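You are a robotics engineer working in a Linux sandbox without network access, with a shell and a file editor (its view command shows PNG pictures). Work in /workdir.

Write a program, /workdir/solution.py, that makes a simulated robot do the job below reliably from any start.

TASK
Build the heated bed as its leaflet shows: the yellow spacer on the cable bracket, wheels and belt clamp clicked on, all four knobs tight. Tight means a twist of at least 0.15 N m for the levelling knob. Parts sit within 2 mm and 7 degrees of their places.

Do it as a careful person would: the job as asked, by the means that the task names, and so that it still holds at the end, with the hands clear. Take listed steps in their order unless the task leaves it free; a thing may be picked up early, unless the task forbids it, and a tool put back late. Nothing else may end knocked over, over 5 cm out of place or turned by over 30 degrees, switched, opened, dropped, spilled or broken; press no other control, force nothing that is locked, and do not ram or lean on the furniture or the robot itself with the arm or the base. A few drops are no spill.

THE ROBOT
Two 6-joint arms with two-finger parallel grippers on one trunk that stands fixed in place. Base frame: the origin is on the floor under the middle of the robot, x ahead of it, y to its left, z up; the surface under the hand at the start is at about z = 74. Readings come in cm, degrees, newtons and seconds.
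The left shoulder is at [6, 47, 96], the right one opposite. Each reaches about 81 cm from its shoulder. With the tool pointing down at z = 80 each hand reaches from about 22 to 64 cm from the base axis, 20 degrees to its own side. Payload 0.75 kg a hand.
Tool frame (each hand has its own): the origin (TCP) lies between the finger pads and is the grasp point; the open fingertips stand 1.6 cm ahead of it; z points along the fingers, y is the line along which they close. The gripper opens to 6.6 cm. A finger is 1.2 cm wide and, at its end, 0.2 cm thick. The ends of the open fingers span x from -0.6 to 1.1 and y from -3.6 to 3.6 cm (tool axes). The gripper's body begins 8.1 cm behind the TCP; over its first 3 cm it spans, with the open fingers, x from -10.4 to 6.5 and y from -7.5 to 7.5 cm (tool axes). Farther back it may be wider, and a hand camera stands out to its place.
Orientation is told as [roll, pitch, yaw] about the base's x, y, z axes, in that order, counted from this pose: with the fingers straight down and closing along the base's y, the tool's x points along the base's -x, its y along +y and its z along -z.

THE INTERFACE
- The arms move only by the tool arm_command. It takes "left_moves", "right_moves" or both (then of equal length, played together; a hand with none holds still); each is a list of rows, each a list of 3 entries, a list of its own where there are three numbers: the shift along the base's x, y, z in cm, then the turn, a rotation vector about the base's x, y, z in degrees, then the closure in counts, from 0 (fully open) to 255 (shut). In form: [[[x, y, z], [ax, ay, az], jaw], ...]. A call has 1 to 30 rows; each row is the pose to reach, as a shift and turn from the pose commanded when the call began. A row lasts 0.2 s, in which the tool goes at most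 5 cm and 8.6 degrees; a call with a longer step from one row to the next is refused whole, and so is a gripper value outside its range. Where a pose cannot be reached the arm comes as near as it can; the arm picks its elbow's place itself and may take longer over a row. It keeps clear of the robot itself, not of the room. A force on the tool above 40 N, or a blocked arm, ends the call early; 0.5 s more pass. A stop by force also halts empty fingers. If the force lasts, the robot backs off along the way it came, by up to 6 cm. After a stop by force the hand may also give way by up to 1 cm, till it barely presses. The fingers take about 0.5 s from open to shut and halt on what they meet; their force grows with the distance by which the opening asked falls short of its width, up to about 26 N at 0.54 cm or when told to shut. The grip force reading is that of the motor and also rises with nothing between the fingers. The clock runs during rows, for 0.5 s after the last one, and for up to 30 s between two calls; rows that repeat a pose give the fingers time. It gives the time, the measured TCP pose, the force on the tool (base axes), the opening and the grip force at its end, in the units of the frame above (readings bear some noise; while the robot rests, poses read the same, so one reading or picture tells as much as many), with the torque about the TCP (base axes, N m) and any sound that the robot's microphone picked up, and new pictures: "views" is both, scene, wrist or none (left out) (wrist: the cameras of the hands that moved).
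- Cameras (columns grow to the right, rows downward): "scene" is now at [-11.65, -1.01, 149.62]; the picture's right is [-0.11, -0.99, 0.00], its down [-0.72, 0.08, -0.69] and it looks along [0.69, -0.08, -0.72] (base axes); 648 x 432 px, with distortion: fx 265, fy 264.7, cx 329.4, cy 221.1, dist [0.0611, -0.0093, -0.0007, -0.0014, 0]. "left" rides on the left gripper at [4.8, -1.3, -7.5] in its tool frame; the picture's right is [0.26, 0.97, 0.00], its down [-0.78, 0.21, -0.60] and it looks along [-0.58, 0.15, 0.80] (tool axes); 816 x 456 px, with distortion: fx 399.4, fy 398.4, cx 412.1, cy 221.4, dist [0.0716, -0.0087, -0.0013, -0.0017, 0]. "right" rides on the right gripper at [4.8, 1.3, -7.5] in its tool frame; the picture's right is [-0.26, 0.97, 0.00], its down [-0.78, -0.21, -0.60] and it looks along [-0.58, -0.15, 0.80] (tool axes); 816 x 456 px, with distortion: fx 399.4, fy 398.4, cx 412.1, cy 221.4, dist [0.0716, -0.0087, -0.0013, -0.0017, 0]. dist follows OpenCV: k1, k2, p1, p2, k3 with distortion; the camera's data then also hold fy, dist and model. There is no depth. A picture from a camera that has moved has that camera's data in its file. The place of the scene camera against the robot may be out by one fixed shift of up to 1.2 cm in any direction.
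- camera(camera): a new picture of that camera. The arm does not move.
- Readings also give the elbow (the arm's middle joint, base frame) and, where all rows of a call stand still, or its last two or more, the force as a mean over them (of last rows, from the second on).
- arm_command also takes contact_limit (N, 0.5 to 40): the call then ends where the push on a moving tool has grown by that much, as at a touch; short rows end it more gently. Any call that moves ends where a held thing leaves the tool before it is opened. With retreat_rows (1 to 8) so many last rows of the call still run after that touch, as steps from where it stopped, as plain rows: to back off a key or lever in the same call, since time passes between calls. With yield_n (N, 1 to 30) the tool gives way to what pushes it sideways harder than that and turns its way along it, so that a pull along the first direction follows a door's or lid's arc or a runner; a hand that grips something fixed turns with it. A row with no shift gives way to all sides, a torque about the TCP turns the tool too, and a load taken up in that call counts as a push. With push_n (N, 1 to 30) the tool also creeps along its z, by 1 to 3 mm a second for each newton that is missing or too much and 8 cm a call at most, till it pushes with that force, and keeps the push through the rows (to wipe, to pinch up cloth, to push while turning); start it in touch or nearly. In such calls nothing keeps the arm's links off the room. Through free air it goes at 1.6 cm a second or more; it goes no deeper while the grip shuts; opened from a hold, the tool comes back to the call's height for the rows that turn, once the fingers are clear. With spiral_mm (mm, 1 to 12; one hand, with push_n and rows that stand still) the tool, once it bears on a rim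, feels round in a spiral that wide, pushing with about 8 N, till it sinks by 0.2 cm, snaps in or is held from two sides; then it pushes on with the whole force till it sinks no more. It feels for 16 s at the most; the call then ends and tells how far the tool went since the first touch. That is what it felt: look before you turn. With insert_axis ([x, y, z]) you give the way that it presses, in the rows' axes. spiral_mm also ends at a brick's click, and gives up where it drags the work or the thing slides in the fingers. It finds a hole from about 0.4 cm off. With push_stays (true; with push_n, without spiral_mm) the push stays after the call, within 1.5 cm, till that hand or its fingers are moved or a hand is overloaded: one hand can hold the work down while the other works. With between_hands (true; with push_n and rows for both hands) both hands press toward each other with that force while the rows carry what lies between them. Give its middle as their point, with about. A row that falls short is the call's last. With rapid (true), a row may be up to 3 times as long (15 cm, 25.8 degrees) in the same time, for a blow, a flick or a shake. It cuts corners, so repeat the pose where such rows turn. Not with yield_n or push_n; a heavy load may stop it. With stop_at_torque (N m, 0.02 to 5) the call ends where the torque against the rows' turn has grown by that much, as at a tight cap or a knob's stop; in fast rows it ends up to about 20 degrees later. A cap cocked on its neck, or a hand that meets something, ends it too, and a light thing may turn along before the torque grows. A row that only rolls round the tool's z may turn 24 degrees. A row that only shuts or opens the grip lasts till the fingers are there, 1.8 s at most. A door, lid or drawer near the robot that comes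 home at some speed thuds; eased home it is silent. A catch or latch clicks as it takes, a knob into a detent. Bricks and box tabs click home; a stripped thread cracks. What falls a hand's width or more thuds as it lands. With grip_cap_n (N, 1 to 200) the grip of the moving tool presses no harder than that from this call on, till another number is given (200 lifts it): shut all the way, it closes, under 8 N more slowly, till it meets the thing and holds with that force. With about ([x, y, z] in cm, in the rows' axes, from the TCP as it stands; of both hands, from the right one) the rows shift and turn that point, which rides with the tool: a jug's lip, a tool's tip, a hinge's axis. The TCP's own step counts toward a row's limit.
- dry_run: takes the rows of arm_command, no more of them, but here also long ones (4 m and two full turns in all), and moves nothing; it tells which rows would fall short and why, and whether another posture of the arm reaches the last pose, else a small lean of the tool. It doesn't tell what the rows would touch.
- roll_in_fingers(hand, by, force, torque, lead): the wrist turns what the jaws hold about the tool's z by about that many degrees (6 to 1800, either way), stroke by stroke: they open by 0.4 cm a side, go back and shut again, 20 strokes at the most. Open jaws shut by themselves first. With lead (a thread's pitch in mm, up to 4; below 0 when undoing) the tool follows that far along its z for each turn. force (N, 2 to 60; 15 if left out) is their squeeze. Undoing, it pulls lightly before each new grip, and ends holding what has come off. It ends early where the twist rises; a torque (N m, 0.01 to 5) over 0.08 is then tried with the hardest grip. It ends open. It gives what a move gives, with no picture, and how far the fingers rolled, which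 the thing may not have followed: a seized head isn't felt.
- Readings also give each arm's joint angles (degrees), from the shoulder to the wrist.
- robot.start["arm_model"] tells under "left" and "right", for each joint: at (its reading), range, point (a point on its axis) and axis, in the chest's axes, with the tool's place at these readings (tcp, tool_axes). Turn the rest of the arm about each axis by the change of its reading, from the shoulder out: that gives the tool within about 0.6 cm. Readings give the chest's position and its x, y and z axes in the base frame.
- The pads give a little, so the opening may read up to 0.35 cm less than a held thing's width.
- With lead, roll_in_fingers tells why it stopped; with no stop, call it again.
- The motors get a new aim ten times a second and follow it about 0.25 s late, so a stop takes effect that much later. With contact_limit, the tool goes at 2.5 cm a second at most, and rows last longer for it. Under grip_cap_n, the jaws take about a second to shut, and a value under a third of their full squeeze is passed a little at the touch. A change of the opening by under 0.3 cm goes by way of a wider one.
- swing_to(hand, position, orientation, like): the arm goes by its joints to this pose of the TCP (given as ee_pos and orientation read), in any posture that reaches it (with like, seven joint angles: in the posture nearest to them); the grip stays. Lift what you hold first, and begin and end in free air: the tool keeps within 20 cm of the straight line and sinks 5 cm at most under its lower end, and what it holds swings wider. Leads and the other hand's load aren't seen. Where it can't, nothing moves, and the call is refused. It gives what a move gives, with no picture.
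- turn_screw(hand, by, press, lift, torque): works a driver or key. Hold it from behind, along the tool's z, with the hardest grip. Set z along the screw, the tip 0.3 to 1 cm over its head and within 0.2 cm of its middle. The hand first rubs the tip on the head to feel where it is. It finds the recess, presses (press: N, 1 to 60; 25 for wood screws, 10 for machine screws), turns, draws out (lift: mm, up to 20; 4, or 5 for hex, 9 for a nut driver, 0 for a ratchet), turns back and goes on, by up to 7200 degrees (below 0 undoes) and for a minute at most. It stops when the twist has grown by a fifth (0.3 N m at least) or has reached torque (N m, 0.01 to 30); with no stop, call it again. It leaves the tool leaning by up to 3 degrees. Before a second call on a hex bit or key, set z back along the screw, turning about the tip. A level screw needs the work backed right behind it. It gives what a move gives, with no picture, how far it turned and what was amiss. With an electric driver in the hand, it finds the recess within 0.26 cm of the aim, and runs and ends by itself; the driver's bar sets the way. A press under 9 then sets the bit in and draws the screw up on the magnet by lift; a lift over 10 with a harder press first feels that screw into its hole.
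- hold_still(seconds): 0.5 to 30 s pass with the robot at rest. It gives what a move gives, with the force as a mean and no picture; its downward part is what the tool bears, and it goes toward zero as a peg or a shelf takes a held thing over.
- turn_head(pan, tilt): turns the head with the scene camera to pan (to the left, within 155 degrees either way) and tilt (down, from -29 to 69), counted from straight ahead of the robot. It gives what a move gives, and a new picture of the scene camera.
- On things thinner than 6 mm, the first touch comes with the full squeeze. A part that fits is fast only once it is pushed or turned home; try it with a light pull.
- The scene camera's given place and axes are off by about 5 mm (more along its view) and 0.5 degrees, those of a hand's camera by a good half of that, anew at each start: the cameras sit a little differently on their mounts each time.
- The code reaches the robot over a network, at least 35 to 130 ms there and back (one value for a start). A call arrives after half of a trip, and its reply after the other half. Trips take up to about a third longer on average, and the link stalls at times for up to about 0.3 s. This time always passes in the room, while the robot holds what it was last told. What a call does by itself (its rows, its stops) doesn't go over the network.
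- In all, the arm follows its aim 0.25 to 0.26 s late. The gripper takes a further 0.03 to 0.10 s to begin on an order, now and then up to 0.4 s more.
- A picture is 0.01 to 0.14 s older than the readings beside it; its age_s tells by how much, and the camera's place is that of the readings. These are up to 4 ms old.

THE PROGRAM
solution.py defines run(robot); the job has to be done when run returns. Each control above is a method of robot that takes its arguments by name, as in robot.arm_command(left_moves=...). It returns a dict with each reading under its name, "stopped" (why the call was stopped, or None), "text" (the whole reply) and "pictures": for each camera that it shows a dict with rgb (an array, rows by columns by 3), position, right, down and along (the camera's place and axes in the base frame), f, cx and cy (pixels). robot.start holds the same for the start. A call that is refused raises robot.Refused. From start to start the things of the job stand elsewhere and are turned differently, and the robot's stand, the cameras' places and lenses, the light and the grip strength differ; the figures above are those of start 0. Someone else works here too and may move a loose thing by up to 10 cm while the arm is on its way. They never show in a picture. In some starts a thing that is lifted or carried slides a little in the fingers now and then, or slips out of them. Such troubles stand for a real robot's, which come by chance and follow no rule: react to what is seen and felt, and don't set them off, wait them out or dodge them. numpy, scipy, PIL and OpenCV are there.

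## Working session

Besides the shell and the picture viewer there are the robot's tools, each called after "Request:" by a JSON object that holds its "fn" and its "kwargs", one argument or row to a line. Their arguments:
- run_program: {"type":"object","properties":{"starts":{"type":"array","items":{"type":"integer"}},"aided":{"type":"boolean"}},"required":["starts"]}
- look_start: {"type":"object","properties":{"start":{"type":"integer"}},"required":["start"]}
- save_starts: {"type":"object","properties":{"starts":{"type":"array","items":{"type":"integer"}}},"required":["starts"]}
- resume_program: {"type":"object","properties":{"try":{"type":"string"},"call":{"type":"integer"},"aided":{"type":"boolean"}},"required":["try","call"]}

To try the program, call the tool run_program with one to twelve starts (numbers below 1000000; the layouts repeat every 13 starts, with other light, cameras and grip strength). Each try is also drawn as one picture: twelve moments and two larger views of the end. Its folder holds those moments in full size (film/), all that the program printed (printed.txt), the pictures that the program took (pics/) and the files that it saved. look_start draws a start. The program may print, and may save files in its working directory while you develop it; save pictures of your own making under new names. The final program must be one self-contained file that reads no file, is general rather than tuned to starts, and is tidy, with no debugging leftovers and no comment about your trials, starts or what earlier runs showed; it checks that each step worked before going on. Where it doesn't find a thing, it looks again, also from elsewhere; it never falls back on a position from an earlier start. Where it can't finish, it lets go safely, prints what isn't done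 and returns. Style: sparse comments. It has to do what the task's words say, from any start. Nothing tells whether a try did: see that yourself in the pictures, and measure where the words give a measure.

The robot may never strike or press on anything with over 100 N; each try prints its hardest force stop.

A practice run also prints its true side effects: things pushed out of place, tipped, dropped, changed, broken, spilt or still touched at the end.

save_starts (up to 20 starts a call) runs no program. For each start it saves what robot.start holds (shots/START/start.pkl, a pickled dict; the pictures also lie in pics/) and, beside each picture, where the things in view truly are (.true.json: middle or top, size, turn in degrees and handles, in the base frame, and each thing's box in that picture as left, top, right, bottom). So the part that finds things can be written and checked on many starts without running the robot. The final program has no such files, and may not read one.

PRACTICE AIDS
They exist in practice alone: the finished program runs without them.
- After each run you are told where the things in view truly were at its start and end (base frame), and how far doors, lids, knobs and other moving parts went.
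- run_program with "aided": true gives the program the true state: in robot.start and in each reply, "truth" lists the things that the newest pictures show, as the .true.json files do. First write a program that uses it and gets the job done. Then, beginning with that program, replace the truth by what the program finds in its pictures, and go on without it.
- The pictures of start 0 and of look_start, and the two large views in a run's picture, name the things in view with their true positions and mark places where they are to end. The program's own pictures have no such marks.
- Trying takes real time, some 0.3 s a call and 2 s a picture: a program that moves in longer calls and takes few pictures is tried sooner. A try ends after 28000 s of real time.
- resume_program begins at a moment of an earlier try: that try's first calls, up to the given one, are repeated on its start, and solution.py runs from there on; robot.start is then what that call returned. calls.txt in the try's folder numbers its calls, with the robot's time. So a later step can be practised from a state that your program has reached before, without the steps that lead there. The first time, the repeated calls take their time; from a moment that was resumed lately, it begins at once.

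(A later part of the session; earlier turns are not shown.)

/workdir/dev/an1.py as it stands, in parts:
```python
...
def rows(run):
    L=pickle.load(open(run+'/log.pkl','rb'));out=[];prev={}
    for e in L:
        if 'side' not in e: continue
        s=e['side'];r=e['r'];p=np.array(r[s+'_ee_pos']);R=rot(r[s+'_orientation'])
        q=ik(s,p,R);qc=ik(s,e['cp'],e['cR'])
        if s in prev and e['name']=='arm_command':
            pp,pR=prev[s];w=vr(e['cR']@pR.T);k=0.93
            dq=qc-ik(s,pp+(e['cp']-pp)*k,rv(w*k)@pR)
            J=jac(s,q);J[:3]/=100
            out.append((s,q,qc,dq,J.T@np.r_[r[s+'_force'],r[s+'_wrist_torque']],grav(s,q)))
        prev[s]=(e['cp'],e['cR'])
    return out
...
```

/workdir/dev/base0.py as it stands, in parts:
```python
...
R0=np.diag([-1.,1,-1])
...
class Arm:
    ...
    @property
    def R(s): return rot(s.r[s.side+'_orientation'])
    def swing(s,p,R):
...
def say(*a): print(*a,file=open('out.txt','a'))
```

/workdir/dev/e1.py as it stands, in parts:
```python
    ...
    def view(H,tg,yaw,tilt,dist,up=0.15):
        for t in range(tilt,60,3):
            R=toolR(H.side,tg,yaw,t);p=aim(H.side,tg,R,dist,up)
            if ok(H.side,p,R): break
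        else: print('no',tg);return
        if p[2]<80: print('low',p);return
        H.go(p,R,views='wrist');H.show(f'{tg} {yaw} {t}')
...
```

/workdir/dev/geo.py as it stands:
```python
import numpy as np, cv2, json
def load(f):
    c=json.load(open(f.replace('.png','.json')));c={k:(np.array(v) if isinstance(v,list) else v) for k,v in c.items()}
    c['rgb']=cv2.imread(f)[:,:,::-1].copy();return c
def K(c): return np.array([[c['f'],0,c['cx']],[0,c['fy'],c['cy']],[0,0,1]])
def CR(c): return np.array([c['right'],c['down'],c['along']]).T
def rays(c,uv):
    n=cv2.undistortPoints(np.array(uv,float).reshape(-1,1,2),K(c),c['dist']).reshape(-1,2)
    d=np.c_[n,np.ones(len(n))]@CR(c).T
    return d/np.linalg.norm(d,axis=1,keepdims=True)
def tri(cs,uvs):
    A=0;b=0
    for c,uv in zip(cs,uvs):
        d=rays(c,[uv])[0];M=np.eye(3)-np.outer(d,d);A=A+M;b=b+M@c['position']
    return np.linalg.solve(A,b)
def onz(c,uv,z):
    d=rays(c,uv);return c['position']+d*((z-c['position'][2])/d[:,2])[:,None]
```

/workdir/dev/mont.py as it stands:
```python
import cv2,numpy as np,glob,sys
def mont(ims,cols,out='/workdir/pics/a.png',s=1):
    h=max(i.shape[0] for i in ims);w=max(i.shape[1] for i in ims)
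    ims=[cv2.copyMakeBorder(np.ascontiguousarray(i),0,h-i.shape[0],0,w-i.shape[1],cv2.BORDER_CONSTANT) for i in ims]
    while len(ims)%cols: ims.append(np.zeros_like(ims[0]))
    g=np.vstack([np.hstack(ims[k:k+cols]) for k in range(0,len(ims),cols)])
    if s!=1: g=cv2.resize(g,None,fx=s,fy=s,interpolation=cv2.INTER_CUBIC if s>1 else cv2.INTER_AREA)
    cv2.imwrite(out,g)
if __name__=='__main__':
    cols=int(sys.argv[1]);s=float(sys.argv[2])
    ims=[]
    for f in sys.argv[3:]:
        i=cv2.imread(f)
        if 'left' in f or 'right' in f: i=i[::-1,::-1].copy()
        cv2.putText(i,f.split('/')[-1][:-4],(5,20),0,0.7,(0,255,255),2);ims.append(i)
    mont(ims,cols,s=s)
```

```bash
cd /workdir/runs/006_start1; grep -v '^[0-9]* \[' out.txt | cut -c1-170 | sed 's/ cmd \[.*\] w / w /'; grep '^[0-9]* \[' out.txt | tail -19| sed 's/ T .*//'; python3 ../../dev/mont.py 3 0.7 p001* p003* p004* p006* p010* p015*
```

```text
1 0 t 3.4 w 6.6 None
2 60 t 5.2 w 5.0 None
3 120 t 7.1 w 3.5 None
4 180 t 9.0 w 1.9 None
5 215 t 11.3 w 1.0 None
6 255 t 13.1 w 0.0 None
10 0 t 19.6 w 6.6 None
11 60 t 21.4 w 5.0 None
12 120 t 23.3 w 3.5 None
13 180 t 25.2 w 1.9 None
14 215 t 27.1 w 1.0 None
15 255 t 28.9 w 0.0 None
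joint 0 1 cmd end 44.55 [-1.07 -1.09 -1.08 -0.88 -0.73 -0.72 -0.55 -0.45 -0.33 -0.23]
joint 0 -1 cmd end 43.15 [1.17 1.18 1.18 1.18 1.18 1.1  1.01 0.89 0.79 0.66 0.55 0.4  0.29 0.18]
joint 0 1 cmd end 44.35 [-1.03 -1.03 -1.03 -1.03 -0.93 -0.86 -0.78 -0.71 -0.63 -0.53 -0.35 -0.32]
joint 1 1 cmd end 50.39 [-0.96 -0.94 -0.86 -0.82 -0.68 -0.66 -0.75  0.26  0.33  0.32]
joint 1 -1 cmd end 47.59 [3.13 3.08 3.12 3.13 3.09 3.1  3.1  3.08 3.14 3.05 2.8  2.53 2.48 2.5 ]
joint 1 1 cmd end 49.99 [ 0.03 -0.03 -0.09 -0.04 -0.12 -0.09 -0.12  0.02  0.03  0.07  0.05  0.24]
joint 2 1 cmd end 54.17 [-0.69 -0.72 -0.59 -0.48 -0.21 -0.26  0.12  0.13  0.29  0.38]
joint 2 -1 cmd end 51.37 [3.09 3.09 2.94 2.78 2.75 2.75 2.25 2.18 2.11 1.19 1.23 1.25 0.87 0.85]
joint 2 1 cmd end 53.77 [-1.59 -1.48 -1.22 -1.07 -1.12 -0.71 -0.68 -0.68 -0.16  0.2   0.38  0.64]
joint 3 1 cmd end 1.5 [-1.49 -1.29 -1.29 -1.29 -0.98 -0.77 -0.56 -0.56 -0.56 -0.04]
joint 3 -1 cmd end -0.6 [2.06 1.74 1.74 1.74 1.43 1.33 1.33 0.81 0.81 0.51 0.51 0.51 0.19 0.19]
joint 3 1 cmd end 1.2 [-1.61 -1.61 -1.61 -1.4  -1.19 -1.19 -1.19 -0.57 -0.57 -0.57 -0.57 -0.05]
joint 4 1 cmd end 80.94 [-1.5  -1.52 -1.52 -1.54 -1.55 -0.77 -0.7  -0.62 -0.66 -0.51]
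joint 4 -1 cmd end 78.84 [ 1.55  1.55  0.78  1.16  1.3   1.27  0.99  0.78  0.82  0.62  0.6   0.29  0.14 -0.13]
joint 4 1 cmd end 80.64 [-1.68 -1.81 -1.83 -1.84 -1.68 -1.54 -1.5  -1.43 -1.29 -1.29 -0.39 -0.36]
joint 5 1 cmd end 2.0 [-1.96 -1.78 -1.78 -1.56 -1.58 -0.85 -0.67 -0.67 -0.67 -0.05]
joint 5 -1 cmd end -0.8 [2.75 2.75 2.45 2.3  2.11 2.15 2.15 1.32 1.33 1.32 1.13 0.93 0.87 0.86]
joint 5 1 cmd end 1.6 [-1.53 -1.54 -1.54 -1.56 -1.53 -1.47 -1.47 -1.1  -0.73 -0.54 -0.54 -0.54]
272 still t 255.0 w 6.59 None
253 [ 0.08  0.14  0.72 -0.03 -0.29 -0.07] t 234.1 cmd [44.62 -8.67 83.48] err [-0.24 -0.14 -0.48] aerr [-0.4  0.4  0.2] F [0.9, 1.8, 2.0]
254 [ 0.09  0.78  1.5  -0.   -0.8  -0.08] t 234.9 cmd [44.62 -8.67 84.48] err [-0.48 -0.35 -1.47] aerr [-1.   1.   0.2] F [0.6, 1.9, -1.2]
255 [ 0.09  1.38  1.98 -0.07 -0.79 -0.07] t 235.7 cmd [44.62 -8.67 85.48] err [-0.7  -0.6  -2.27] aerr [-1.8  1.8  0.2] F [-0.4, -0.5, -3.6]
256 [ 0.11  1.72  2.04 -0.07 -0.79 -0.16] t 236.8 cmd [44.62 -8.67 86.48] err [-0.75 -0.62 -2.62] aerr [-2.1  2.1  0.3] F [0.4, -1.2, -3.8]
257 [ 0.1   1.62  2.17 -0.07 -0.83 -0.17] t 237.6 cmd [44.62 -8.67 87.48] err [-0.72 -0.61 -2.6 ] aerr [-2.1  2.1  0.3] F [-0.1, -0.3, -4.4]
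258 [ 0.11  1.46  1.84 -0.08 -0.52 -0.15] t 238.4 cmd [44.62 -8.67 87.18] err [-0.68 -0.56 -2.27] aerr [-2.   1.9  0.3] F [0.3, 1.1, -2.1]
259 [ 0.11  1.34  1.45 -0.09 -0.41 -0.15] t 239.3 cmd [44.62 -8.67 86.88] err [-0.57 -0.46 -1.97] aerr [-1.7  1.6  0.3] F [2.0, 0.9, -2.2]
260 [ 0.06  1.16  1.32 -0.01 -0.72 -0.2 ] t 240.1 cmd [44.62 -8.67 86.58] err [-0.43 -0.34 -1.76] aerr [-1.2  1.3  0.3] F [7.1, 6.2, -1.1]
261 [ 0.08  1.05  1.26  0.   -0.65 -0.09] t 241.0 cmd [44.62 -8.67 86.28] err [-0.43 -0.32 -1.62] aerr [-1.2  1.2  0.2] F [7.1, 6.3, -0.9]
262 [ 0.09  0.84  1.26 -0.01 -0.73 -0.08] t 241.8 cmd [44.62 -8.67 85.98] err [-0.39 -0.27 -1.42] aerr [-1.   1.   0.2] F [4.2, 4.6, 0.8]
263 [ 0.08  0.69  0.91 -0.01 -0.43 -0.08] t 242.6 cmd [44.62 -8.67 85.68] err [-0.33 -0.22 -1.1 ] aerr [-0.8  0.8  0.2] F [3.4, 3.4, 1.2]
264 [ 0.09  0.53  0.65 -0.02 -0.21 -0.07] t 243.5 cmd [44.62 -8.67 85.38] err [-0.28 -0.17 -0.82] aerr [-0.7  0.7  0.2] F [-1.4, -1.7, 1.6]
265 [ 0.09  0.4   0.61 -0.03 -0.34 -0.06] t 244.3 cmd [44.62 -8.67 85.08] err [-0.22 -0.11 -0.68] aerr [-0.5  0.5  0.2] F [1.6, 1.2, 3.0]
266 [ 0.07  0.26  0.63 -0.03 -0.31 -0.08] t 245.2 cmd [44.62 -8.67 84.78] err [-0.2  -0.12 -0.55] aerr [-0.4  0.4  0.2] F [0.9, 0.9, 2.4]
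267 [ 0.06  0.33  0.5  -0.03 -0.26 -0.09] t 246.0 cmd [44.62 -8.67 84.48] err [-0.18 -0.11 -0.56] aerr [-0.4  0.4  0.2] F [1.0, 1.4, 1.9]
268 [ 0.11  0.19  0.79 -0.03 -0.41 -0.05] t 246.8 cmd [44.62 -8.67 84.18] err [-0.25 -0.12 -0.57] aerr [-0.4  0.4  0.2] F [-0.3, 0.1, 2.2]
269 [ 0.1   0.09  0.86 -0.03 -0.48 -0.06] t 247.7 cmd [44.62 -8.67 83.88] err [-0.24 -0.12 -0.51] aerr [-0.3  0.3  0.2] F [1.0, 0.4, 2.9]
270 [ 0.1   0.23  0.7  -0.03 -0.36 -0.06] t 248.5 cmd [44.62 -8.67 83.58] err [-0.24 -0.12 -0.56] aerr [-0.4  0.4  0.2] F [1.2, 0.7, 1.7]
271 [ 0.1   0.39  0.77 -0.02 -0.38 -0.05] t 249.3 cmd [44.62 -8.67 83.28] err [-0.29 -0.16 -0.74] aerr [-0.6  0.5  0.2] F [-0.8, -0.8, 1.7]
```

View /workdir/pics/a.png

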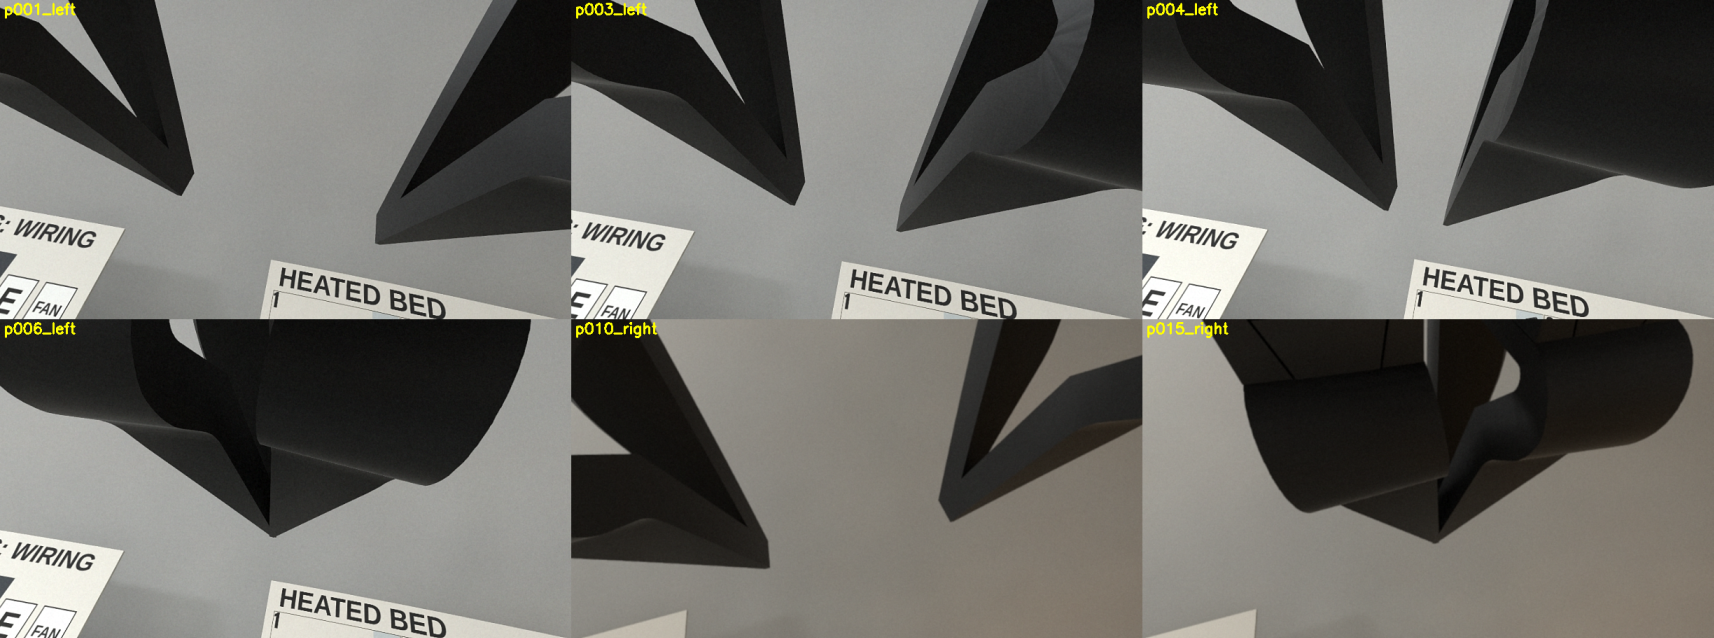

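```bash
cd /workdir
cd dev; python3 -c "
import cv2,numpy as np
for f in ['p001_left','p002_left','p003_left','p004_left','p005_left','p006_left','p010_right','p011_right','p012_right','p013_right','p014_right','p015_right']:
    im=cv2.imread(f'../runs/006_start1/{f}.png');g=cv2.GaussianBlur(im.mean(2).astype(np.float32),(0,0),0.8)
    th=85 if 'left' in f else 68
    m=(g<th).astype(np.uint8);m[:60]=0;m=cv2.morphologyEx(m,cv2.MORPH_OPEN,np.ones((2,2)))
    cs=[c for c in cv2.findContours(m,cv2.RETR_EXTERNAL,cv2.CHAIN_APPROX_NONE)[0] if cv2.contourArea(c)>8000]
    for c in sorted(cs,key=lambda c:c[:,0,0].mean()): print(f,[tuple(map(int,p)) for p in cv2.approxPolyDP(c,2.0,True)[:,0]])
"
```

```text
p001_left [(279, 109), (264, 108), (0, 129), (0, 319), (23, 317), (0, 336), (0, 455), (112, 454), (197, 303), (278, 150)]
p001_left [(557, 178), (540, 208), (596, 455), (718, 455), (622, 289), (761, 424), (815, 444), (815, 311), (574, 184)]
p002_left [(317, 119), (302, 118), (0, 160), (0, 367), (25, 354), (69, 345), (0, 423), (0, 455), (156, 455), (182, 403), (186, 404), (183, 401), (188, 392), (191, 393), (195, 388), (200, 389), (203, 383), (208, 386), (210, 377), (213, 377), (313, 157)]
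p002_left [(526, 171), (511, 201), (556, 455), (678, 455), (657, 412), (595, 302), (594, 295), (701, 413), (802, 455), (815, 455), (815, 350), (810, 348), (815, 347), (815, 329), (534, 172)]
p003_left [(351, 128), (343, 126), (59, 185), (16, 188), (0, 184), (0, 455), (222, 455), (242, 408), (253, 404), (252, 401), (258, 392), (254, 390), (259, 389), (341, 175)]
p003_left [(497, 164), (484, 193), (483, 202), (517, 455), (639, 455), (627, 424), (571, 311), (643, 403), (758, 455), (815, 455), (815, 344), (807, 343), (810, 340), (772, 324), (508, 167)]
p004_left [(386, 136), (378, 135), (136, 207), (125, 208), (41, 188), (0, 192), (0, 455), (287, 455), (367, 205), (366, 190), (372, 179), (370, 175)]
p004_left [(465, 157), (453, 189), (475, 455), (597, 455), (583, 415), (559, 365), (560, 362), (579, 392), (674, 440), (691, 455), (815, 455), (815, 339), (705, 326), (707, 323), (743, 326), (712, 311), (478, 161)]
p005_left [(405, 141), (397, 140), (191, 216), (178, 217), (123, 203), (105, 203), (70, 213), (30, 237), (0, 263), (0, 455), (320, 455)]
p005_left [(447, 153), (436, 184), (450, 455), (572, 455), (561, 417), (551, 395), (552, 391), (630, 435), (645, 455), (815, 455), (815, 339), (779, 331), (703, 322), (708, 319), (687, 309), (454, 153)]
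p006_left [(59, 445), (59, 455), (539, 455), (524, 403), (527, 401), (567, 430), (575, 455), (815, 455), (815, 361), (789, 342), (760, 328), (731, 321), (672, 314), (649, 304), (431, 147), (422, 146), (256, 228), (248, 229), (213, 220), (202, 220), (176, 233), (146, 262), (113, 308), (76, 384)]
p010_right [(276, 170), (269, 169), (0, 306), (0, 404), (104, 374), (217, 268), (216, 275), (136, 410), (118, 455), (234, 455), (291, 199)]
p010_right [(534, 102), (536, 139), (704, 454), (815, 455), (815, 342), (787, 312), (731, 265), (815, 261), (815, 116)]
p011_right [(304, 162), (287, 168), (35, 304), (0, 311), (0, 455), (59, 455), (26, 434), (27, 418), (40, 402), (157, 364), (243, 272), (246, 273), (172, 410), (157, 455), (273, 455), (318, 196)]
p011_right [(500, 111), (505, 151), (643, 455), (815, 455), (815, 134), (782, 141), (737, 134)]
p012_right [(331, 155), (321, 158), (78, 296), (0, 306), (0, 455), (143, 455), (97, 422), (96, 408), (102, 395), (119, 383), (209, 354), (268, 281), (270, 283), (213, 395), (193, 455), (310, 455), (344, 184)]
p012_right [(468, 120), (475, 157), (590, 455), (815, 455), (815, 129), (703, 158), (669, 150), (475, 118)]
p013_right [(361, 148), (354, 149), (135, 283), (38, 296), (0, 309), (0, 455), (227, 455), (174, 409), (173, 389), (178, 379), (191, 369), (264, 344), (283, 317), (285, 319), (252, 390), (234, 455), (351, 455), (372, 177)]
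p013_right [(436, 128), (461, 218), (536, 455), (815, 455), (815, 212), (785, 180), (760, 163), (727, 152), (703, 153), (626, 174), (444, 127)]
p014_right [(378, 144), (371, 145), (166, 276), (64, 291), (35, 303), (0, 329), (0, 455), (374, 455), (388, 173)]
p014_right [(418, 132), (496, 414), (504, 455), (815, 455), (815, 399), (771, 351), (771, 315), (758, 270), (730, 218), (701, 185), (680, 171), (661, 165), (648, 165), (584, 182), (437, 135)]
p015_right [(729, 455), (671, 362), (669, 331), (654, 280), (631, 230), (604, 194), (595, 186), (583, 181), (532, 192), (401, 137), (395, 138), (209, 266), (123, 278), (84, 295), (52, 328), (37, 358), (31, 385), (30, 406), (38, 437), (51, 455), (408, 455), (410, 390), (415, 397), (415, 455)]
```

```bash
cd /workdir/dev; cat > fing.py <<'EOF'
from geo import *
np.set_printoptions(suppress=True,precision=3)
def cam(side,dy):
    s=1 if side=='right' else -1
    return dict(position=np.array([4.82,1.28*s-dy,-7.46]),right=np.array([-.256*s,.9667,0]),down=np.array([-.7757,-.2054*s,-.5968]),along=np.array([-.577,-.1528*s,.8023]),f=399.4,fy=398.4,cx=412.1,cy=221.4,dist=np.array([0.0716,-0.0087,-0.0013,-0.0017,0]))
W=[6.6,5.05,3.5,1.94,1.03,0]
def T(name,side,sg,obs):
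    P=tri([cam(side,sg*W[i]/2) for i in obs],list(obs.values()));print(name,side,sg,P)
T('tipN','left',1,{0:(556,177),1:(526,171),2:(497,164),3:(465,157),4:(447,153)})
T('tipF','left',1,{0:(540,208),1:(511,201),2:(484,194),3:(453,189),4:(436,184)})
T('tipNin','left',-1,{0:(279,109),1:(317,119),2:(351,128),3:(386,136),4:(405,141)})
T('tipNout','left',-1,{0:(268,108),1:(306,118),2:(343,126),3:(378,135),4:(397,140)})
T('tipF','left',-1,{0:(278,150),1:(313,157),2:(344,165)})
T('kink','left',-1,{2:(55,185),3:(130,208),4:(185,217),5:(252,229)})
T('bulge','left',-1,{3:(41,188),4:(114,203),5:(207,220)})
T('tipN','right',-1,{0:(276,170),1:(304,162),2:(331,155),3:(361,148),4:(378,144)})
T('tipF','right',-1,{0:(291,199),1:(318,194),2:(344,184),3:(372,177),4:(388,173)})
T('tipN','right',1,{0:(534,102),1:(500,111),2:(468,120),3:(436,128),4:(418,132)})
T('kink','right',1,{1:(782,141),2:(703,158),3:(626,174),4:(584,182),5:(532,192)})
T('bulge','right',1,{3:(715,152),4:(655,165),5:(585,181)})
T('kink','right',-1,{1:(35,304),2:(78,296),3:(135,283),4:(166,276),5:(209,266)})
T('bulge','right',-1,{3:(38,296),4:(64,291),5:(123,278)})
def onplane(side,sg,i,uv,yo=0):
    c=cam(side,sg*W[i]/2);d=rays(c,uv);return c['position']+d*((sg*yo-c['position'][1])/d[:,1])[:,None]
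print('E1',onplane('left',1,0,[(540,208),(596,455)]),onplane('left',1,2,[(484,194),(517,455)]),onplane('right',-1,0,[(291,199),(234,455)]),onplane('right',1,0,[(536,139),(704,454)]),onplane('left',-1,0,[(278,150),(112,454)]))
EOF
python3 fing.py
```

```text
tipN left 1 [0.853 0.112 1.089]
tipF left 1 [-0.019  0.098  1.029]
tipNin left -1 [0.935 0.103 0.965]
tipNout left -1 [ 0.984 -0.084  0.804]
tipF left -1 [-0.154  0.089  1.173]
kink left -1 [ 1.967 -2.265 -4.193]
bulge left -1 [ 2.848 -2.23  -5.206]
tipN right -1 [ 0.732 -0.172  1.783]
tipF right -1 [-0.138 -0.153  1.706]
tipN right 1 [ 0.817 -0.147  1.729]
kink right 1 [ 1.954  2.04  -3.431]
bulge right 1 [ 2.747  2.247 -4.518]
kink right -1 [ 2.008 -2.208 -3.616]
bulge right -1 [ 2.765 -2.222 -4.535]
E1 [[ 0.08   0.     0.838]
 [-1.079  0.    -4.439]] [[ 0.186  0.     0.718]
 [-0.76   0.    -4.771]] [[-0.023  0.     1.397]
 [-1.241  0.    -4.363]] [[-0.557  0.     2.545]
 [-1.065  0.    -5.137]] [[-0.37   0.     1.522]
 [-0.885  0.    -5.202]]
```

```bash
mkdir -p /workdir/src; cd /workdir; cat > src/s1_geom.py <<'EOF'
"""Assembles the heated bed: bracket, spacers, carriage, wheels, belt clamp, knobs.

Units are cm and degrees. Poses are 4x4 matrices in the base frame.
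"""
import itertools

import cv2
import numpy as np
from scipy.optimize import least_squares
from scipy.spatial import ConvexHull
from scipy.spatial.transform import Rotation

# ---------------------------------------------------------------- geometry

UP = np.array([0.0, 0.0, 1.0])
TOOL_DOWN = np.diag([-1.0, 1.0, -1.0])
norm = np.linalg.norm
inv = np.linalg.inv


def turn(vector):
    return cv2.Rodrigues(np.radians(np.asarray(vector, float)))[0]


def turn_of(R):
    return Rotation.from_matrix(R).as_rotvec(degrees=True)


def rot_y(angle):
    c, s = np.cos(np.radians(angle)), np.sin(np.radians(angle))
    return np.array([[c, 0, s], [0, 1, 0], [-s, 0, c]])


def rot_z(angle):
    c, s = np.cos(np.radians(angle)), np.sin(np.radians(angle))
    return np.array([[c, -s, 0], [s, c, 0], [0, 0, 1]])


def pose(position=(0, 0, 0), R=None):
    T = np.eye(4)
    T[:3, 3] = position
    if R is not None:
        T[:3, :3] = R
    return T


def flat(x, y, z, yaw=0.0):
    return pose((x, y, z), rot_z(yaw))


def apply(T, points):
    return np.asarray(points, float) @ T[:3, :3].T + T[:3, 3]


def shifted(T, shift):
    return pose(T[:3, 3] + shift, T[:3, :3])


def nudged(T, delta):
    """T shifted by delta[:3] and turned about its own origin by delta[3:]."""
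    return pose(T[:3, 3] + delta[:3], turn(delta[3:]) @ T[:3, :3])


def difference(A, B):
    return np.r_[A[:3, 3] - B[:3, 3], turn_of(A[:3, :3] @ B[:3, :3].T)]


def heading(v):
    return float(np.degrees(np.arctan2(v[1], v[0])))


def yaw_of(T):
    return heading(T[:3, 0])


def tilt_of(T):
    return float(np.degrees(np.arccos(np.clip(T[2, 2], -1, 1))))


def wrap(angle, period=360.0):
    return (angle + period / 2) % period - period / 2


def unit(v):
    return v / np.maximum(norm(v, axis=-1, keepdims=True), 1e-9)


def onto(a, b):
    """The least rotation that takes direction a to direction b."""
    axis = np.cross(a, b)
    return turn(unit(axis) * np.degrees(np.arctan2(norm(axis), a @ b)))


# ---------------------------------------------------------------- kinematics

UPPER_ARM, FOREARM, HAND, ELBOW_OFFSET = 30.59, 30.0, 19.975, 11.22
REACH = 59.6
TABLE = 74.0


def shoulder(side):
    """side is 1 for the right arm and -1 for the left one."""
    return np.array([6.0, -47.0 * side, 96.0])


def chain(side, q):
    """Tool pose, and a point on each joint's axis with that axis."""
    base = shoulder(side)
    A = rot_z(side * q[0])
    elbow = base + (A @ rot_y(q[1] + ELBOW_OFFSET))[:, 2] * UPPER_ARM
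    B = A @ rot_y(q[1] + q[2])
    wrist = elbow + B[:, 2] * FOREARM
    C = B @ rot_z(side * q[3])
    R = C @ rot_y(q[4]) @ rot_z(side * q[5])
    points = np.array([base, base, elbow, wrist, wrist, wrist])
    axes = np.array([side * UP, A[:, 1], A[:, 1], side * B[:, 2], C[:, 1], side * R[:, 2]])
    return pose(wrist + R[:, 2] * HAND, R), points, axes


def forward(side, q):
    return chain(side, q)[0]


def stretch(side, T):
    return norm(T[:3, 3] - T[:3, 2] * HAND - shoulder(side))


def joints(side, T):
    w = T[:3, 3] - T[:3, 2] * HAND - shoulder(side)
    d = np.clip(norm(w), 1.0, UPPER_ARM + FOREARM - 1e-3)
    bend = np.degrees(np.arccos((d * d - UPPER_ARM ** 2 - FOREARM ** 2) / (2 * UPPER_ARM * FOREARM)))
    rise = np.degrees(np.arccos(w[2] / norm(w))
                      - np.arccos((d * d + UPPER_ARM ** 2 - FOREARM ** 2) / (2 * UPPER_ARM * d)))
    W = (rot_z(heading(w)) @ rot_y(rise + bend)).T @ T[:3, :3]
    return np.array([side * heading(w), rise - ELBOW_OFFSET, bend + ELBOW_OFFSET, side * heading(W[:, 2]),
                     np.degrees(np.arccos(W[2, 2])), side * heading([-W[2, 0], W[2, 1]])])
EOF
cat > dev/rect0.py <<'EOF'
from geo import *
c=load('../runs/004_start0/pics/'+sorted(f for f in __import__('os').listdir('../runs/004_start0/pics') if f.endswith('left.png'))[10])
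und=cv2.undistort(c['rgb'],K(c),c['dist'])
fl=lambda x,y:(815-x%816,455-y%456)
pts=np.array([fl(1139,624),fl(1367,655),fl(1018,843)],float)
n=cv2.undistortPoints(pts.reshape(-1,1,2),K(c),c['dist'],P=K(c)).reshape(-1,2)
# plate frame: yaw -91 -> +x is base -y, +y is base +x
obj=np.array([[-11.75,11.75,.3],[11.75,11.75,.3],[-11.75,-11.75,.3]])
_,rs,ts=cv2.solveP3P(obj,n,K(c),None,flags=cv2.SOLVEPNP_P3P)
from scipy.spatial.transform import Rotation as Rot
Rp=Rot.from_euler('z',-91,degrees=True).as_matrix();R0=CR(c).T@Rp
r,t=min(zip(rs,ts),key=lambda x:np.linalg.norm(cv2.Rodrigues(x[0])[0]-R0))
R=cv2.Rodrigues(r)[0];print(Rot.from_matrix(Rp@R.T@CR(c).T).as_rotvec(degrees=True),Rp@(-R.T@t.ravel())+[36,4.5,74],c['position'])
g=(np.arange(1000)-499.5)/40;X,Y=np.meshgrid(g,-g);P=np.c_[X.ravel(),Y.ravel(),np.full(X.size,.3)]@R.T+t.ravel()
uv=(P@K(c).T);uv=(uv[:,:2]/uv[:,2:]).reshape(1000,1000,2).astype(np.float32)
o=cv2.remap(und,uv,None,cv2.INTER_CUBIC)
cv2.imwrite('../pics/a.png',(255*(o[:,:,::-1]/255)**0.6).astype(np.uint8))
EOF
cd dev; python3 rect0.py
```

```text
[-4.13236167 -5.11483728 -7.15549675] [ 18.65519654  -1.09789008 103.12159477] [ 22.15  -4.25 104.98]
```

View /workdir/pics/a.png

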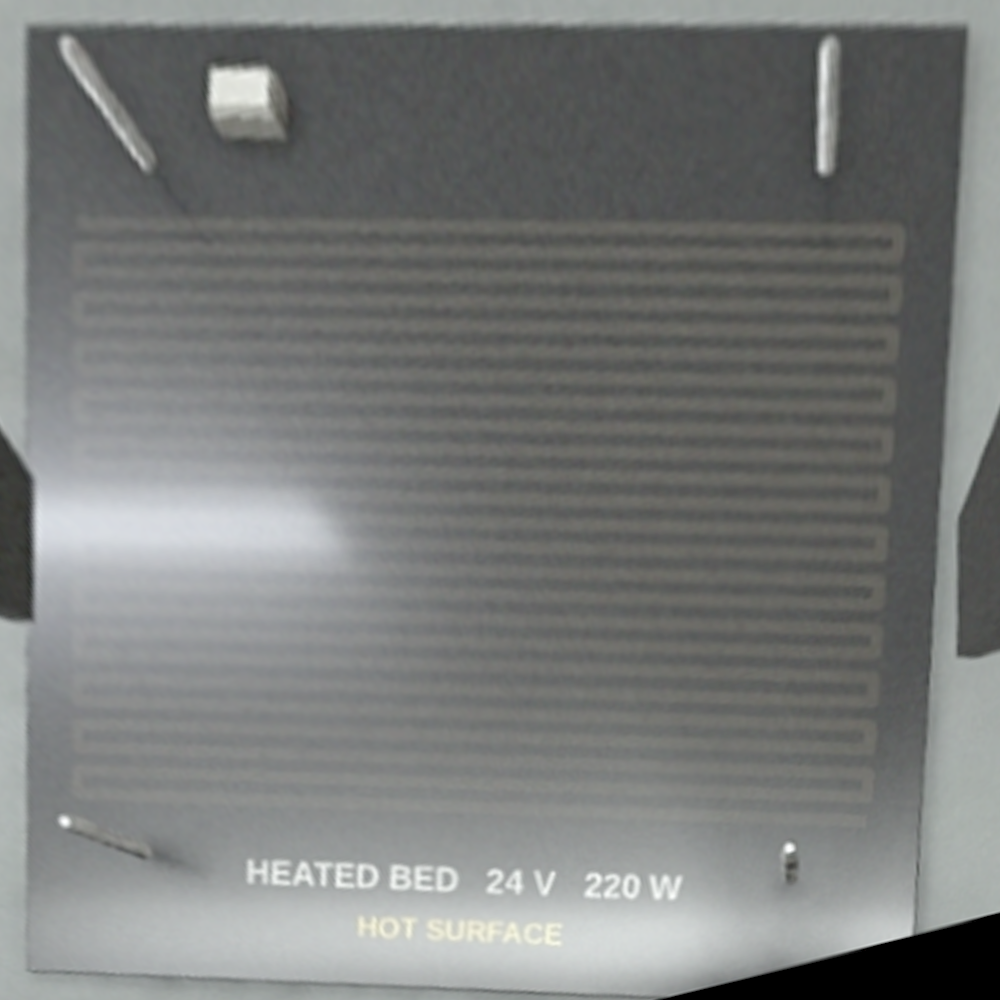

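```bash
cd /workdir; cat > src/s2_shape.py <<'EOF'


# ---------------------------------------------------------------- shapes

def hull_planes(points):
    planes = ConvexHull(np.asarray(points, float)).equations
    return planes[np.unique(planes.round(4), axis=0, return_index=True)[1]]


def circle(centre, radius, count, start=0.0, sweep=360.0):
    closed = abs(sweep) >= 360
    a = np.radians(start + np.linspace(0, sweep, count, endpoint=not closed))
    return np.c_[centre[0] + radius * np.cos(a), centre[1] + radius * np.sin(a)]


def rectangle(x0, x1, y0, y1):
    return np.array([[x0, y0], [x1, y0], [x1, y1], [x0, y1]], float)


class Shape:
    """Edge samples that a camera can match, and convex solids that hide them.

    A sample holds: point (3), tangent (3), lighter side (1 left of the tangent seen from
    above, -1 right, 0 unknown), and whether it is fine detail.
    """

    def __init__(self):
        self.samples = np.zeros((0, 8))
        self.rods = []
        self.solids = []

    def add(self, points, tangents, light=0, fine=False):
        rows = np.zeros((len(points), 8))
        rows[:, :3], rows[:, 3:6], rows[:, 6], rows[:, 7] = points, tangents, light, fine
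        self.samples = np.vstack([self.samples, rows])

    def line(self, a, b, count, **kind):
        a, b = np.asarray(a, float), np.asarray(b, float)
        self.add(a + np.outer((np.arange(count) + 0.5) / count, b - a), unit(b - a), **kind)

    def loop(self, corners, z, count, closed=True, **kind):
        corners = np.c_[corners, np.full(len(corners), z)]
        for k in range(len(corners) - (not closed)):
            self.line(corners[k], corners[(k + 1) % len(corners)], count, **kind)

    def ring(self, centre, radius, z, count, start=0.0, sweep=360.0, **kind):
        rim = circle(centre, radius, count, start, sweep)
        out = unit(rim - centre)
        self.add(np.c_[rim, np.full(count, z)], np.c_[-out[:, 1], out[:, 0], np.zeros(count)], **kind)

    def block(self, corners, z0, z1):
        self.solids.append(hull_planes([(x, y, z) for x, y in corners for z in (z0, z1)]))

    def box(self, corners, z0, z1, count, **kind):
        self.block(corners, z0, z1)
        self.loop(corners, z0, count, **kind)
        self.loop(corners, z1, count, **kind)
        for x, y in corners:
            self.line((x, y, z0), (x, y, z1), max(2, count // 2), **kind)

    def rod(self, centre, radius, z0, z1, count, fine=False):
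        self.block(circle(centre, radius, 16), z0, z1)
        self.rods.append((centre[0], centre[1], radius, z0, z1, count, fine))

    def seen_from(self, eye):
        """All samples, with the two outlines that each rod has from the eye."""
        rows = [self.samples]
        for x, y, radius, z0, z1, count, fine in self.rods:
            away = np.array([eye[0] - x, eye[1] - y])
            half = np.degrees(np.arccos(min(1.0, radius / max(norm(away), 1e-6))))
            for px, py in circle((x, y), radius, 2, heading(away) - half, 2 * half):
                row = np.tile([px, py, 0, 0, 0, 1, 0, fine], (count, 1))
                row[:, 2] = z0 + (z1 - z0) * (np.arange(count) + 0.5) / count
                rows.append(row)
        return np.vstack(rows)


def hidden(eye, points, solids, margin):
    """Which points have one of the solids, grown by the margin, between them and the eye."""
    rays = points - eye
    covered = np.zeros(len(points), bool)
    for planes in solids:
        rate = rays @ planes[:, :3].T
        gap = margin - planes[:, :3] @ eye - planes[:, 3]
        along = gap / np.where(np.abs(rate) < 1e-9, 1e-9, rate)
        enter = np.where(rate <= -1e-9, along, 0.0).max(axis=1)
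        leave = np.where(rate > -1e-9, along, 1.0).min(axis=1)
        covered |= (enter < leave) & (enter < 1)
    return covered
EOF
cat > src/s4_vision.py <<'EOF'


# ---------------------------------------------------------------- pictures

class View:
    """An undistorted picture, the camera's pose, and the solids known to stand in its way."""

    def __init__(self, picture, camera=None, screens=()):
        rgb = np.asarray(picture["rgb"])[:, :, :3].astype(np.float32) / 255
        self.K = np.array([[picture["f"], 0, picture["cx"]],
                           [0, picture.get("fy", picture["f"]), picture["cy"]], [0, 0, 1]])
        self.size = rgb.shape[1], rgb.shape[0]
        dist = np.asarray(picture.get("dist", np.zeros(5)), float)
        u, v = cv2.initUndistortRectifyMap(self.K, dist, None, self.K, self.size, cv2.CV_32FC1)
        self.rgb = np.clip(cv2.remap(rgb, u, v, cv2.INTER_CUBIC, borderMode=cv2.BORDER_REPLICATE), 0, 1)
        self.valid = (u > 2) & (v > 2) & (u < self.size[0] - 3) & (v < self.size[1] - 3)
        self.lab = cv2.GaussianBlur(cv2.cvtColor(self.rgb, cv2.COLOR_RGB2Lab), (0, 0), 0.7)
        self.camera = stated_pose(picture) if camera is None else camera
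        self.screens = list(screens)
        self.slopes = {}

    @property
    def eye(self):
        return self.camera[:3, 3]

    def local(self, points):
        return (points - self.eye) @ self.camera[:3, :3]

    def project(self, points):
        p = self.local(np.asarray(points, float))
        return p[..., :2] / np.maximum(p[..., 2:], 0.5) * self.K[[0, 1], [0, 1]] + self.K[:2, 2]

    def cast(self, pixels, z):
        """Where the rays through these pixels meet the level z."""
        p = (np.asarray(pixels, float) - self.K[:2, 2]) / self.K[[0, 1], [0, 1]]
        rays = np.concatenate([p, np.ones_like(p[..., :1])], axis=-1) @ self.camera[:3, :3].T
        return self.eye + rays * (z - self.eye[2]) / np.minimum(rays[..., 2:], -1e-3)

    def within(self, pixels):
        u, v = np.moveaxis(np.rint(pixels).astype(int), -1, 0)
        inside = (u >= 0) & (v >= 0) & (u < self.size[0]) & (v < self.size[1])
        return inside & self.valid[v * inside, u * inside]

    def shows(self, points, others=()):
        points = np.atleast_2d(np.asarray(points, float))
        clear = self.within(self.project(points)) & (self.local(points)[:, 2] > 1)
        for shape, T, margin in [*self.screens, *others]:
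            back = inv(T)
            clear[clear] = ~hidden(apply(back, self.eye), apply(back, points[clear]), shape.solids, margin)
        return clear

    def slope(self, blur):
        """Colour gradients, scaled so that a step gives about its height."""
        if blur not in self.slopes:
            soft = cv2.GaussianBlur(self.lab, (0, 0), blur) * (2.5 * np.hypot(blur, 1.0) / 2)
            self.slopes[blur] = np.stack([cv2.Sobel(soft, cv2.CV_32F, 1, 0, ksize=1),
                                          cv2.Sobel(soft, cv2.CV_32F, 0, 1, ksize=1)], axis=2)
        return self.slopes[blur]


def stated_pose(picture):
    axes = np.array([picture["right"], picture["down"], picture["along"]], float).T
    u, _, vt = np.linalg.svd(axes)
    return pose(picture["position"], u @ vt)


def sample(image, pixels):
    pixels = pixels.astype(np.float32)
    return cv2.remap(image, pixels[..., 0], pixels[..., 1], cv2.INTER_LINEAR, borderMode=cv2.BORDER_REPLICATE)


def edges_in(view, shape, T, others=(), fine=True):
    """The shape's visible samples: rows of its table, points, pixels, normals and lighter sides."""
    eye = apply(inv(T), view.eye)
    rows = shape.seen_from(eye)
    index = np.flatnonzero(~hidden(eye, rows[:, :3], shape.solids, -0.02) & (fine | (rows[:, 7] == 0)))
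    index = index[view.shows(apply(T, rows[index, :3]), others)]
    points = apply(T, rows[index, :3])
    pixels = view.project(points)
    along = view.project(points + 0.01 * rows[index, 3:6] @ T[:3, :3].T) - pixels
    normals = unit(np.c_[along[:, 1], -along[:, 0]])
    return index, points, pixels, normals, rows[index, 6]


def strength(change, light):
    """How well a colour change across an edge fits it, from 0 to 1."""
    height = np.where(light == 0, norm(change, axis=-1), np.maximum(change[..., 0] * light, 0))
    return height ** 2 / (height ** 2 + 4.0 ** 2), height


def edge_peaks(view, pixels, normals, light, span):
    """Offsets along each normal at which the picture has an edge, and how clear each one is."""
    steps = np.arange(-span - 1, span + 1.01, 0.5)
    line = pixels[:, None] + steps[None, :, None] * normals[:, None]
    side = normals[:, None, ::-1] * [1, -1]
    profile = sum(sample(view.lab, line + k * side) for k in (-1.5, 0, 1.5)) / 3
    clear, height = strength(3.0 * (profile[:, 2:] - profile[:, :-2]), light[:, None])
    before, here, after = height[:, :-2], height[:, 1:-1], height[:, 2:]
    peak = (here > before) & (here >= after) & (here > 1.2)
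    offsets = steps[2:-2] + 0.25 * (before - after) / np.minimum(before - 2 * here + after, -1e-6) * peak
    return offsets, peak * clear[:, 1:-1] * np.sqrt(here / np.maximum(height.max(axis=1, keepdims=True), 1e-6))


def nearest_peak(offsets, clear, expected, width):
    score = clear * np.exp(-0.5 * ((offsets - expected[:, None]) / width) ** 2)
    best = score.argmax(axis=1)
    rows = np.arange(len(best))
    return offsets[rows, best], score[rows, best]


def pixel_rates(view, points, normals, pivot):
    """Pixels moved along the normals per cm of shift and per degree of turn about the pivot."""
    p = view.local(points)
    n = normals * view.K[[0, 1], [0, 1]] / p[:, 2:]
    push = np.c_[n, -(n * p[:, :2]).sum(axis=1) / p[:, 2]] @ view.camera[:3, :3].T
    return np.c_[push, np.radians(np.cross(points - pivot, push))]


def belief(shift, angle, axes=None):
    """Information matrix of a pose known to within these spreads along and about the axes."""
    frame = np.kron(np.eye(2), np.eye(3) if axes is None else axes)
    spread = np.r_[np.broadcast_to(shift, 3), np.broadcast_to(angle, 3)]
    return frame @ np.diag(spread ** -2.0) @ frame.T


class Fit:
    """A fitted pose, the share of the visible edges that match, and what the picture adds to the prior."""

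    def __init__(self, T, match=0.0, count=0, information=np.zeros((6, 6))):
        self.T, self.match, self.count, self.information = T, match, count, information


def fit(view, shape, T, prior, mean=None, spans=(6, 3, 2, 2), others=()):
    """Moves the shape from T until its edges lie on those of the picture."""
    mean = T if mean is None else mean
    for span in spans:
        _, points, pixels, normals, light = edges_in(view, shape, T, others, fine=span <= 3)
        if len(points) < 8:
            return Fit(T)
        offsets, clear = edge_peaks(view, pixels, normals, light, span + 1)
        rates = pixel_rates(view, points, normals, T[:3, 3])
        away, delta = difference(T, mean), np.zeros(6)
        for width in span * np.array([0.8, 0.6, 0.5, 0.4, 0.4]):
            found, weight = nearest_peak(offsets, clear, rates @ delta, width)
            scale = 1 / (0.15 * span) ** 2 / (1 + weight.sum() / 12)
            information = scale * (rates.T * weight) @ rates
            delta = np.linalg.solve(information + prior, scale * (rates.T * weight) @ found - prior @ away)
        T = nudged(T, delta)
    return Fit(T, float(weight.mean()), len(points), information)


def sweep(view, shape, starts, shifts, blur, others=(), fine=False, most=160):
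    """Scores every start pose under every shift; returns (score, pose) of each start's best, best first."""
    slope, best = view.slope(blur), []
    for T in starts:
        _, points, _, normals, light = edges_in(view, shape, T, others, fine)
        if len(points) < 8:
            continue
        some = np.linspace(0, len(points) - 1, min(most, len(points))).astype(int)
        pixels = view.project(points[some][None] + shifts[:, None])
        inside = view.within(pixels)
        u, v = np.moveaxis(np.rint(pixels).astype(int), -1, 0) * inside
        g, n = slope[v, u], normals[some].astype(np.float32)
        across = g[:, :, 0] * n[:, :1] + g[:, :, 1] * n[:, 1:]
        along = norm(g[:, :, 0] * n[:, 1:] - g[:, :, 1] * n[:, :1], axis=-1)
        height = np.maximum(strength(across, light[some])[1] - along, 0)
        score = (inside * height / (height + 10.0)).mean(axis=1)
        best.append((float(score.max()), shifted(T, shifts[score.argmax()])))
    return sorted(best, key=lambda item: -item[0])


def grid(radius, step, axes=np.eye(3)[:2]):
    ticks = np.arange(-int(radius / step), int(radius / step) + 1) * step
    flat_grid = np.array(list(itertools.product(ticks, ticks)))
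    return flat_grid[norm(flat_grid, axis=1) <= radius + 1e-6] @ axes
EOF
cat > dev/dv.py <<'EOF'
"dev helpers: loads src/*.py into this namespace"
import glob,pickle,json,sys,os,time
for _f in sorted(glob.glob('/workdir/src/s*.py')): exec(compile(open(_f).read(),_f,'exec'))
from mont import mont
np.set_printoptions(suppress=True,precision=3,linewidth=180)
def rpy2R(a): return Rotation.from_euler('xyz',a,degrees=True).as_matrix()@TOOL_DOWN
def pics_of(run):
    run=run if run.startswith('/') else glob.glob(f'/workdir/runs/{run}*')[0]
    out=[]
    for i,e in enumerate(pickle.load(open(run+'/log.pkl','rb'))):
        for c,p in e['pics'].items():
            f=f'{run}/p{i:03d}_{c}.png'
            if not os.path.exists(f): continue
            d=dict(i=i,cam=c,file=f,meta=p,r=e['r'],e=e)
            if c!='scene':
                d['side']=1 if c=='right' else -1;d['tool']=pose(e['r'][c+'_ee_pos'],rpy2R(e['r'][c+'_orientation']));d['width']=e['r'][c+'_width']
            out.append(d)
    return out
def picture(d): return dict(d['meta'],rgb=cv2.imread(d['file'])[:,:,::-1].copy())
def truth(start):
    seen={}
    for c in ['scene','left','right']:
        for t in json.load(open(f'/workdir/shots/{start}/pics/000_{c}.true.json'))['things']: seen[(t['name'],tuple(t['centre']))]=t
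    return list(seen.values())
def draw(view,items,zoom=1,crop=None,gamma=0.7,flip=True,others=(),label=''):
    im=(255*view.rgb[:,:,::-1]**gamma).astype(np.uint8)
    E=[edges_in(view,s,T,others) for s,T in items]
    x0=y0=0
    if crop is not None:
        if isinstance(crop,int):
            c=np.vstack([e[2] for e in E]) if sum(len(e[2]) for e in E) else np.array([[400,200]]);c=(c.min(0)+c.max(0))/2;crop=(int(c[0]-crop/2),int(c[1]-crop/2),crop,crop)
        x0,y0,w,h=crop;im=cv2.copyMakeBorder(im,600,600,600,600,cv2.BORDER_CONSTANT)[y0+600:y0+600+h,x0+600:x0+600+w]
    im=cv2.resize(im,None,fx=zoom,fy=zoom,interpolation=cv2.INTER_CUBIC)
    for e,col in zip(E,itertools.cycle([(0,255,0),(255,0,255),(0,255,255),(255,255,0)])):
        for p,n in zip(e[2],e[3]):
            q=(p-[x0,y0]+.5)*zoom-.5;t=n[::-1]*[1,-1]*1.5
            cv2.line(im,tuple(np.rint((q-t)*16).astype(int)),tuple(np.rint((q+t)*16).astype(int)),col,1,cv2.LINE_AA,4)
    im=im[::-1,::-1].copy() if flip else im
    if label: cv2.putText(im,label,(3,14),0,0.45,(0,255,255),1,cv2.LINE_AA)
    return im
EOF
cat > dev/models.py <<'EOF'
from dv import *
def rough_fingers(tool,width):
    s=Shape()
    for sg in (1,-1):
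        for pts in ([(-.1,0,1.6),(.8,0,1.6),(-.1,.2,1.6),(.8,.2,1.6),(2,2.2,-3.6),(2,0,-3.6),(-1.15,0,-3.6),(-1.15,2.2,-3.6)],
                    [(x,y,z) for x,z in [(2,-3.5),(-1.15,-3.5),(2.85,-4.5),(3.2,-5.5),(3,-6.8),(-1.8,-6.8)] for y in (0,2.3)]):
            s.solids.append(hull_planes([(x,sg*(y+width/2),z) for x,y,z in pts]))
    return [(s,tool,0.35)]
def mkview(d):
    v=View(picture(d));v.screens=rough_fingers(d['tool'],d['width']);return v
PP=dict(top=.3,sx=8.5,sr=.2,y0=6.9,y1=-7.6,tw=.15,xl=-10.4,xr=10.4,cx0=-6.9,cx1=-5.3,cy0=8.9,cy1=10.0,cz=.8,cz2=1.1,ci=.15,sz=3.5)
def plate(p,traces=True):
    s=Shape();sq=rectangle(-11.75,11.75,-11.75,11.75)
    s.block(sq,0,p['top']);s.loop(sq,p['top'],30,light=-1)
    for x in (-1,1):
        for y in (-1,1): s.rod((x*p['sx'],y*p['sx']),p['sr'],p['top']+.1,p['sz'],6)
    if traces:
        ys=np.linspace(p['y0'],p['y1'],25);w=p['tw']
        for k,y in enumerate(ys):
            s.line((-9.8,y-w,p['top']),(9.8,y-w,p['top']),12,light=1,fine=True);s.line((-9.8,y+w,p['top']),(9.8,y+w,p['top']),12,light=-1,fine=True)
            if k<24:
                x,sg=(p['xr'],1) if k%2==0 else (p['xl'],-1)
                s.line((x+sg*w,ys[k+1],p['top']),(x+sg*w,y,p['top']),3,light=sg,fine=True)
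                s.line((x-sg*w,ys[k+1]+w,p['top']),(x-sg*w,y-w,p['top']),1,light=-sg,fine=True)
    return s
def bundle(views,poses,build,P,free,span=2.0,iters=4,prior=None,verbose=True,fixpose=False):
    "refines shape parameters and one pose a view"
    P=dict(P);poses=list(poses)
    for it in range(iters):
        s=build(P);ds=[build(dict(P,**{k:P[k]+1e-3})) for k in free]
        H=np.eye(len(free))*1.0;g=np.zeros(len(free));keep=[];res=[]
        for v,T in zip(views,poses):
            idx,pts,px,n,light=edges_in(v,s,T);eye=apply(inv(T),v.eye)
            if len(idx)<10: keep.append(None);continue
            off,cl=edge_peaks(v,px,n,light,span+1);f,w=nearest_peak(off,cl,np.zeros(len(px)),span*.6)
            A=pixel_rates(v,pts,n,T[:3,3]);B=np.array([((v.project(apply(T,d.seen_from(eye)[idx,:3]))-px)*n).sum(1)/1e-3 for d in ds]).T
            Ai=inv((A.T*w)@A+(belief(5,10) if prior is None else prior));C=(A.T*w)@B;ga=(A.T*w)@f
            H+=(B.T*w)@B-C.T@Ai@C;g+=(B.T*w)@f-C.T@Ai@ga;keep.append((Ai,C,ga));res.append((np.sqrt((w*f*f).sum()/w.sum()),w.mean()))
        dp=np.linalg.solve(H,g)
        for k,d in zip(free,dp): P[k]+=float(d)
        poses=[T if k is None else nudged(T,k[0]@(k[2]-k[1]@dp)) for T,k in zip(poses,keep)]
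    if verbose: print({k:(round(P[k],3),round(float(e),3)) for k,e in zip(free,np.sqrt(np.diag(inv(H)))*.5)},'rms,match',np.mean(res,0))
    return P,poses
EOF
cat > dev/an2.py <<'EOF'
from models import *
D=pics_of('005_start1');T0=flat(39.9,-.9,74,-92);s=plate(PP,False)
ims=[];out=[]
for d in D[::5]:
    v=mkview(d);t=time.time()
    c=sweep(v,s,[nudged(T0,np.r_[0,0,0,0,0,a]) for a in (-6,-3,0,3,6)],grid(5,.4),4)
    f=fit(v,s,c[0][1],belief(2,5),T0,spans=(16,12,8,4,3,2))
    print(d['i'],round(c[0][0],2),round(f.match,2),f.count,difference(v.camera,T0@inv(f.T)@v.camera),round(time.time()-t,2))
    ims.append(draw(v,[(s,f.T)]));out.append((v,f))
mont(ims,3,s=.7)
EOF
cd dev; python3 an2.py
```

```text
Traceback (most recent call last):
  File "/workdir/dev/an2.py", line 6, in <module>
    c=sweep(v,s,[nudged(T0,np.r_[0,0,0,0,0,a]) for a in (-6,-3,0,3,6)],grid(5,.4),4)
  File "/workdir/src/s4_vision.py", line 154, in sweep
    slope, best = view.slope(blur), []
                  ~~~~~~~~~~^^^^^^
  File "/workdir/src/s4_vision.py", line 56, in slope
    self.slopes[blur] = np.stack([cv2.Sobel(soft, cv2.CV_32F, 1, 0, ksize=1),
                                  ~~~~~~~~~^^^^^^^^^^^^^^^^^^^^^^^^^^^^^^^^^
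cv2.error: OpenCV(4.12.0) /io/opencv/modules/imgproc/src/filter.simd.hpp:3096: error: (-213:The function/feature is not implemented) Unsupported combination of buffer format (=22), and destination format (=21) in function 'getLinearColumnFilter'
```

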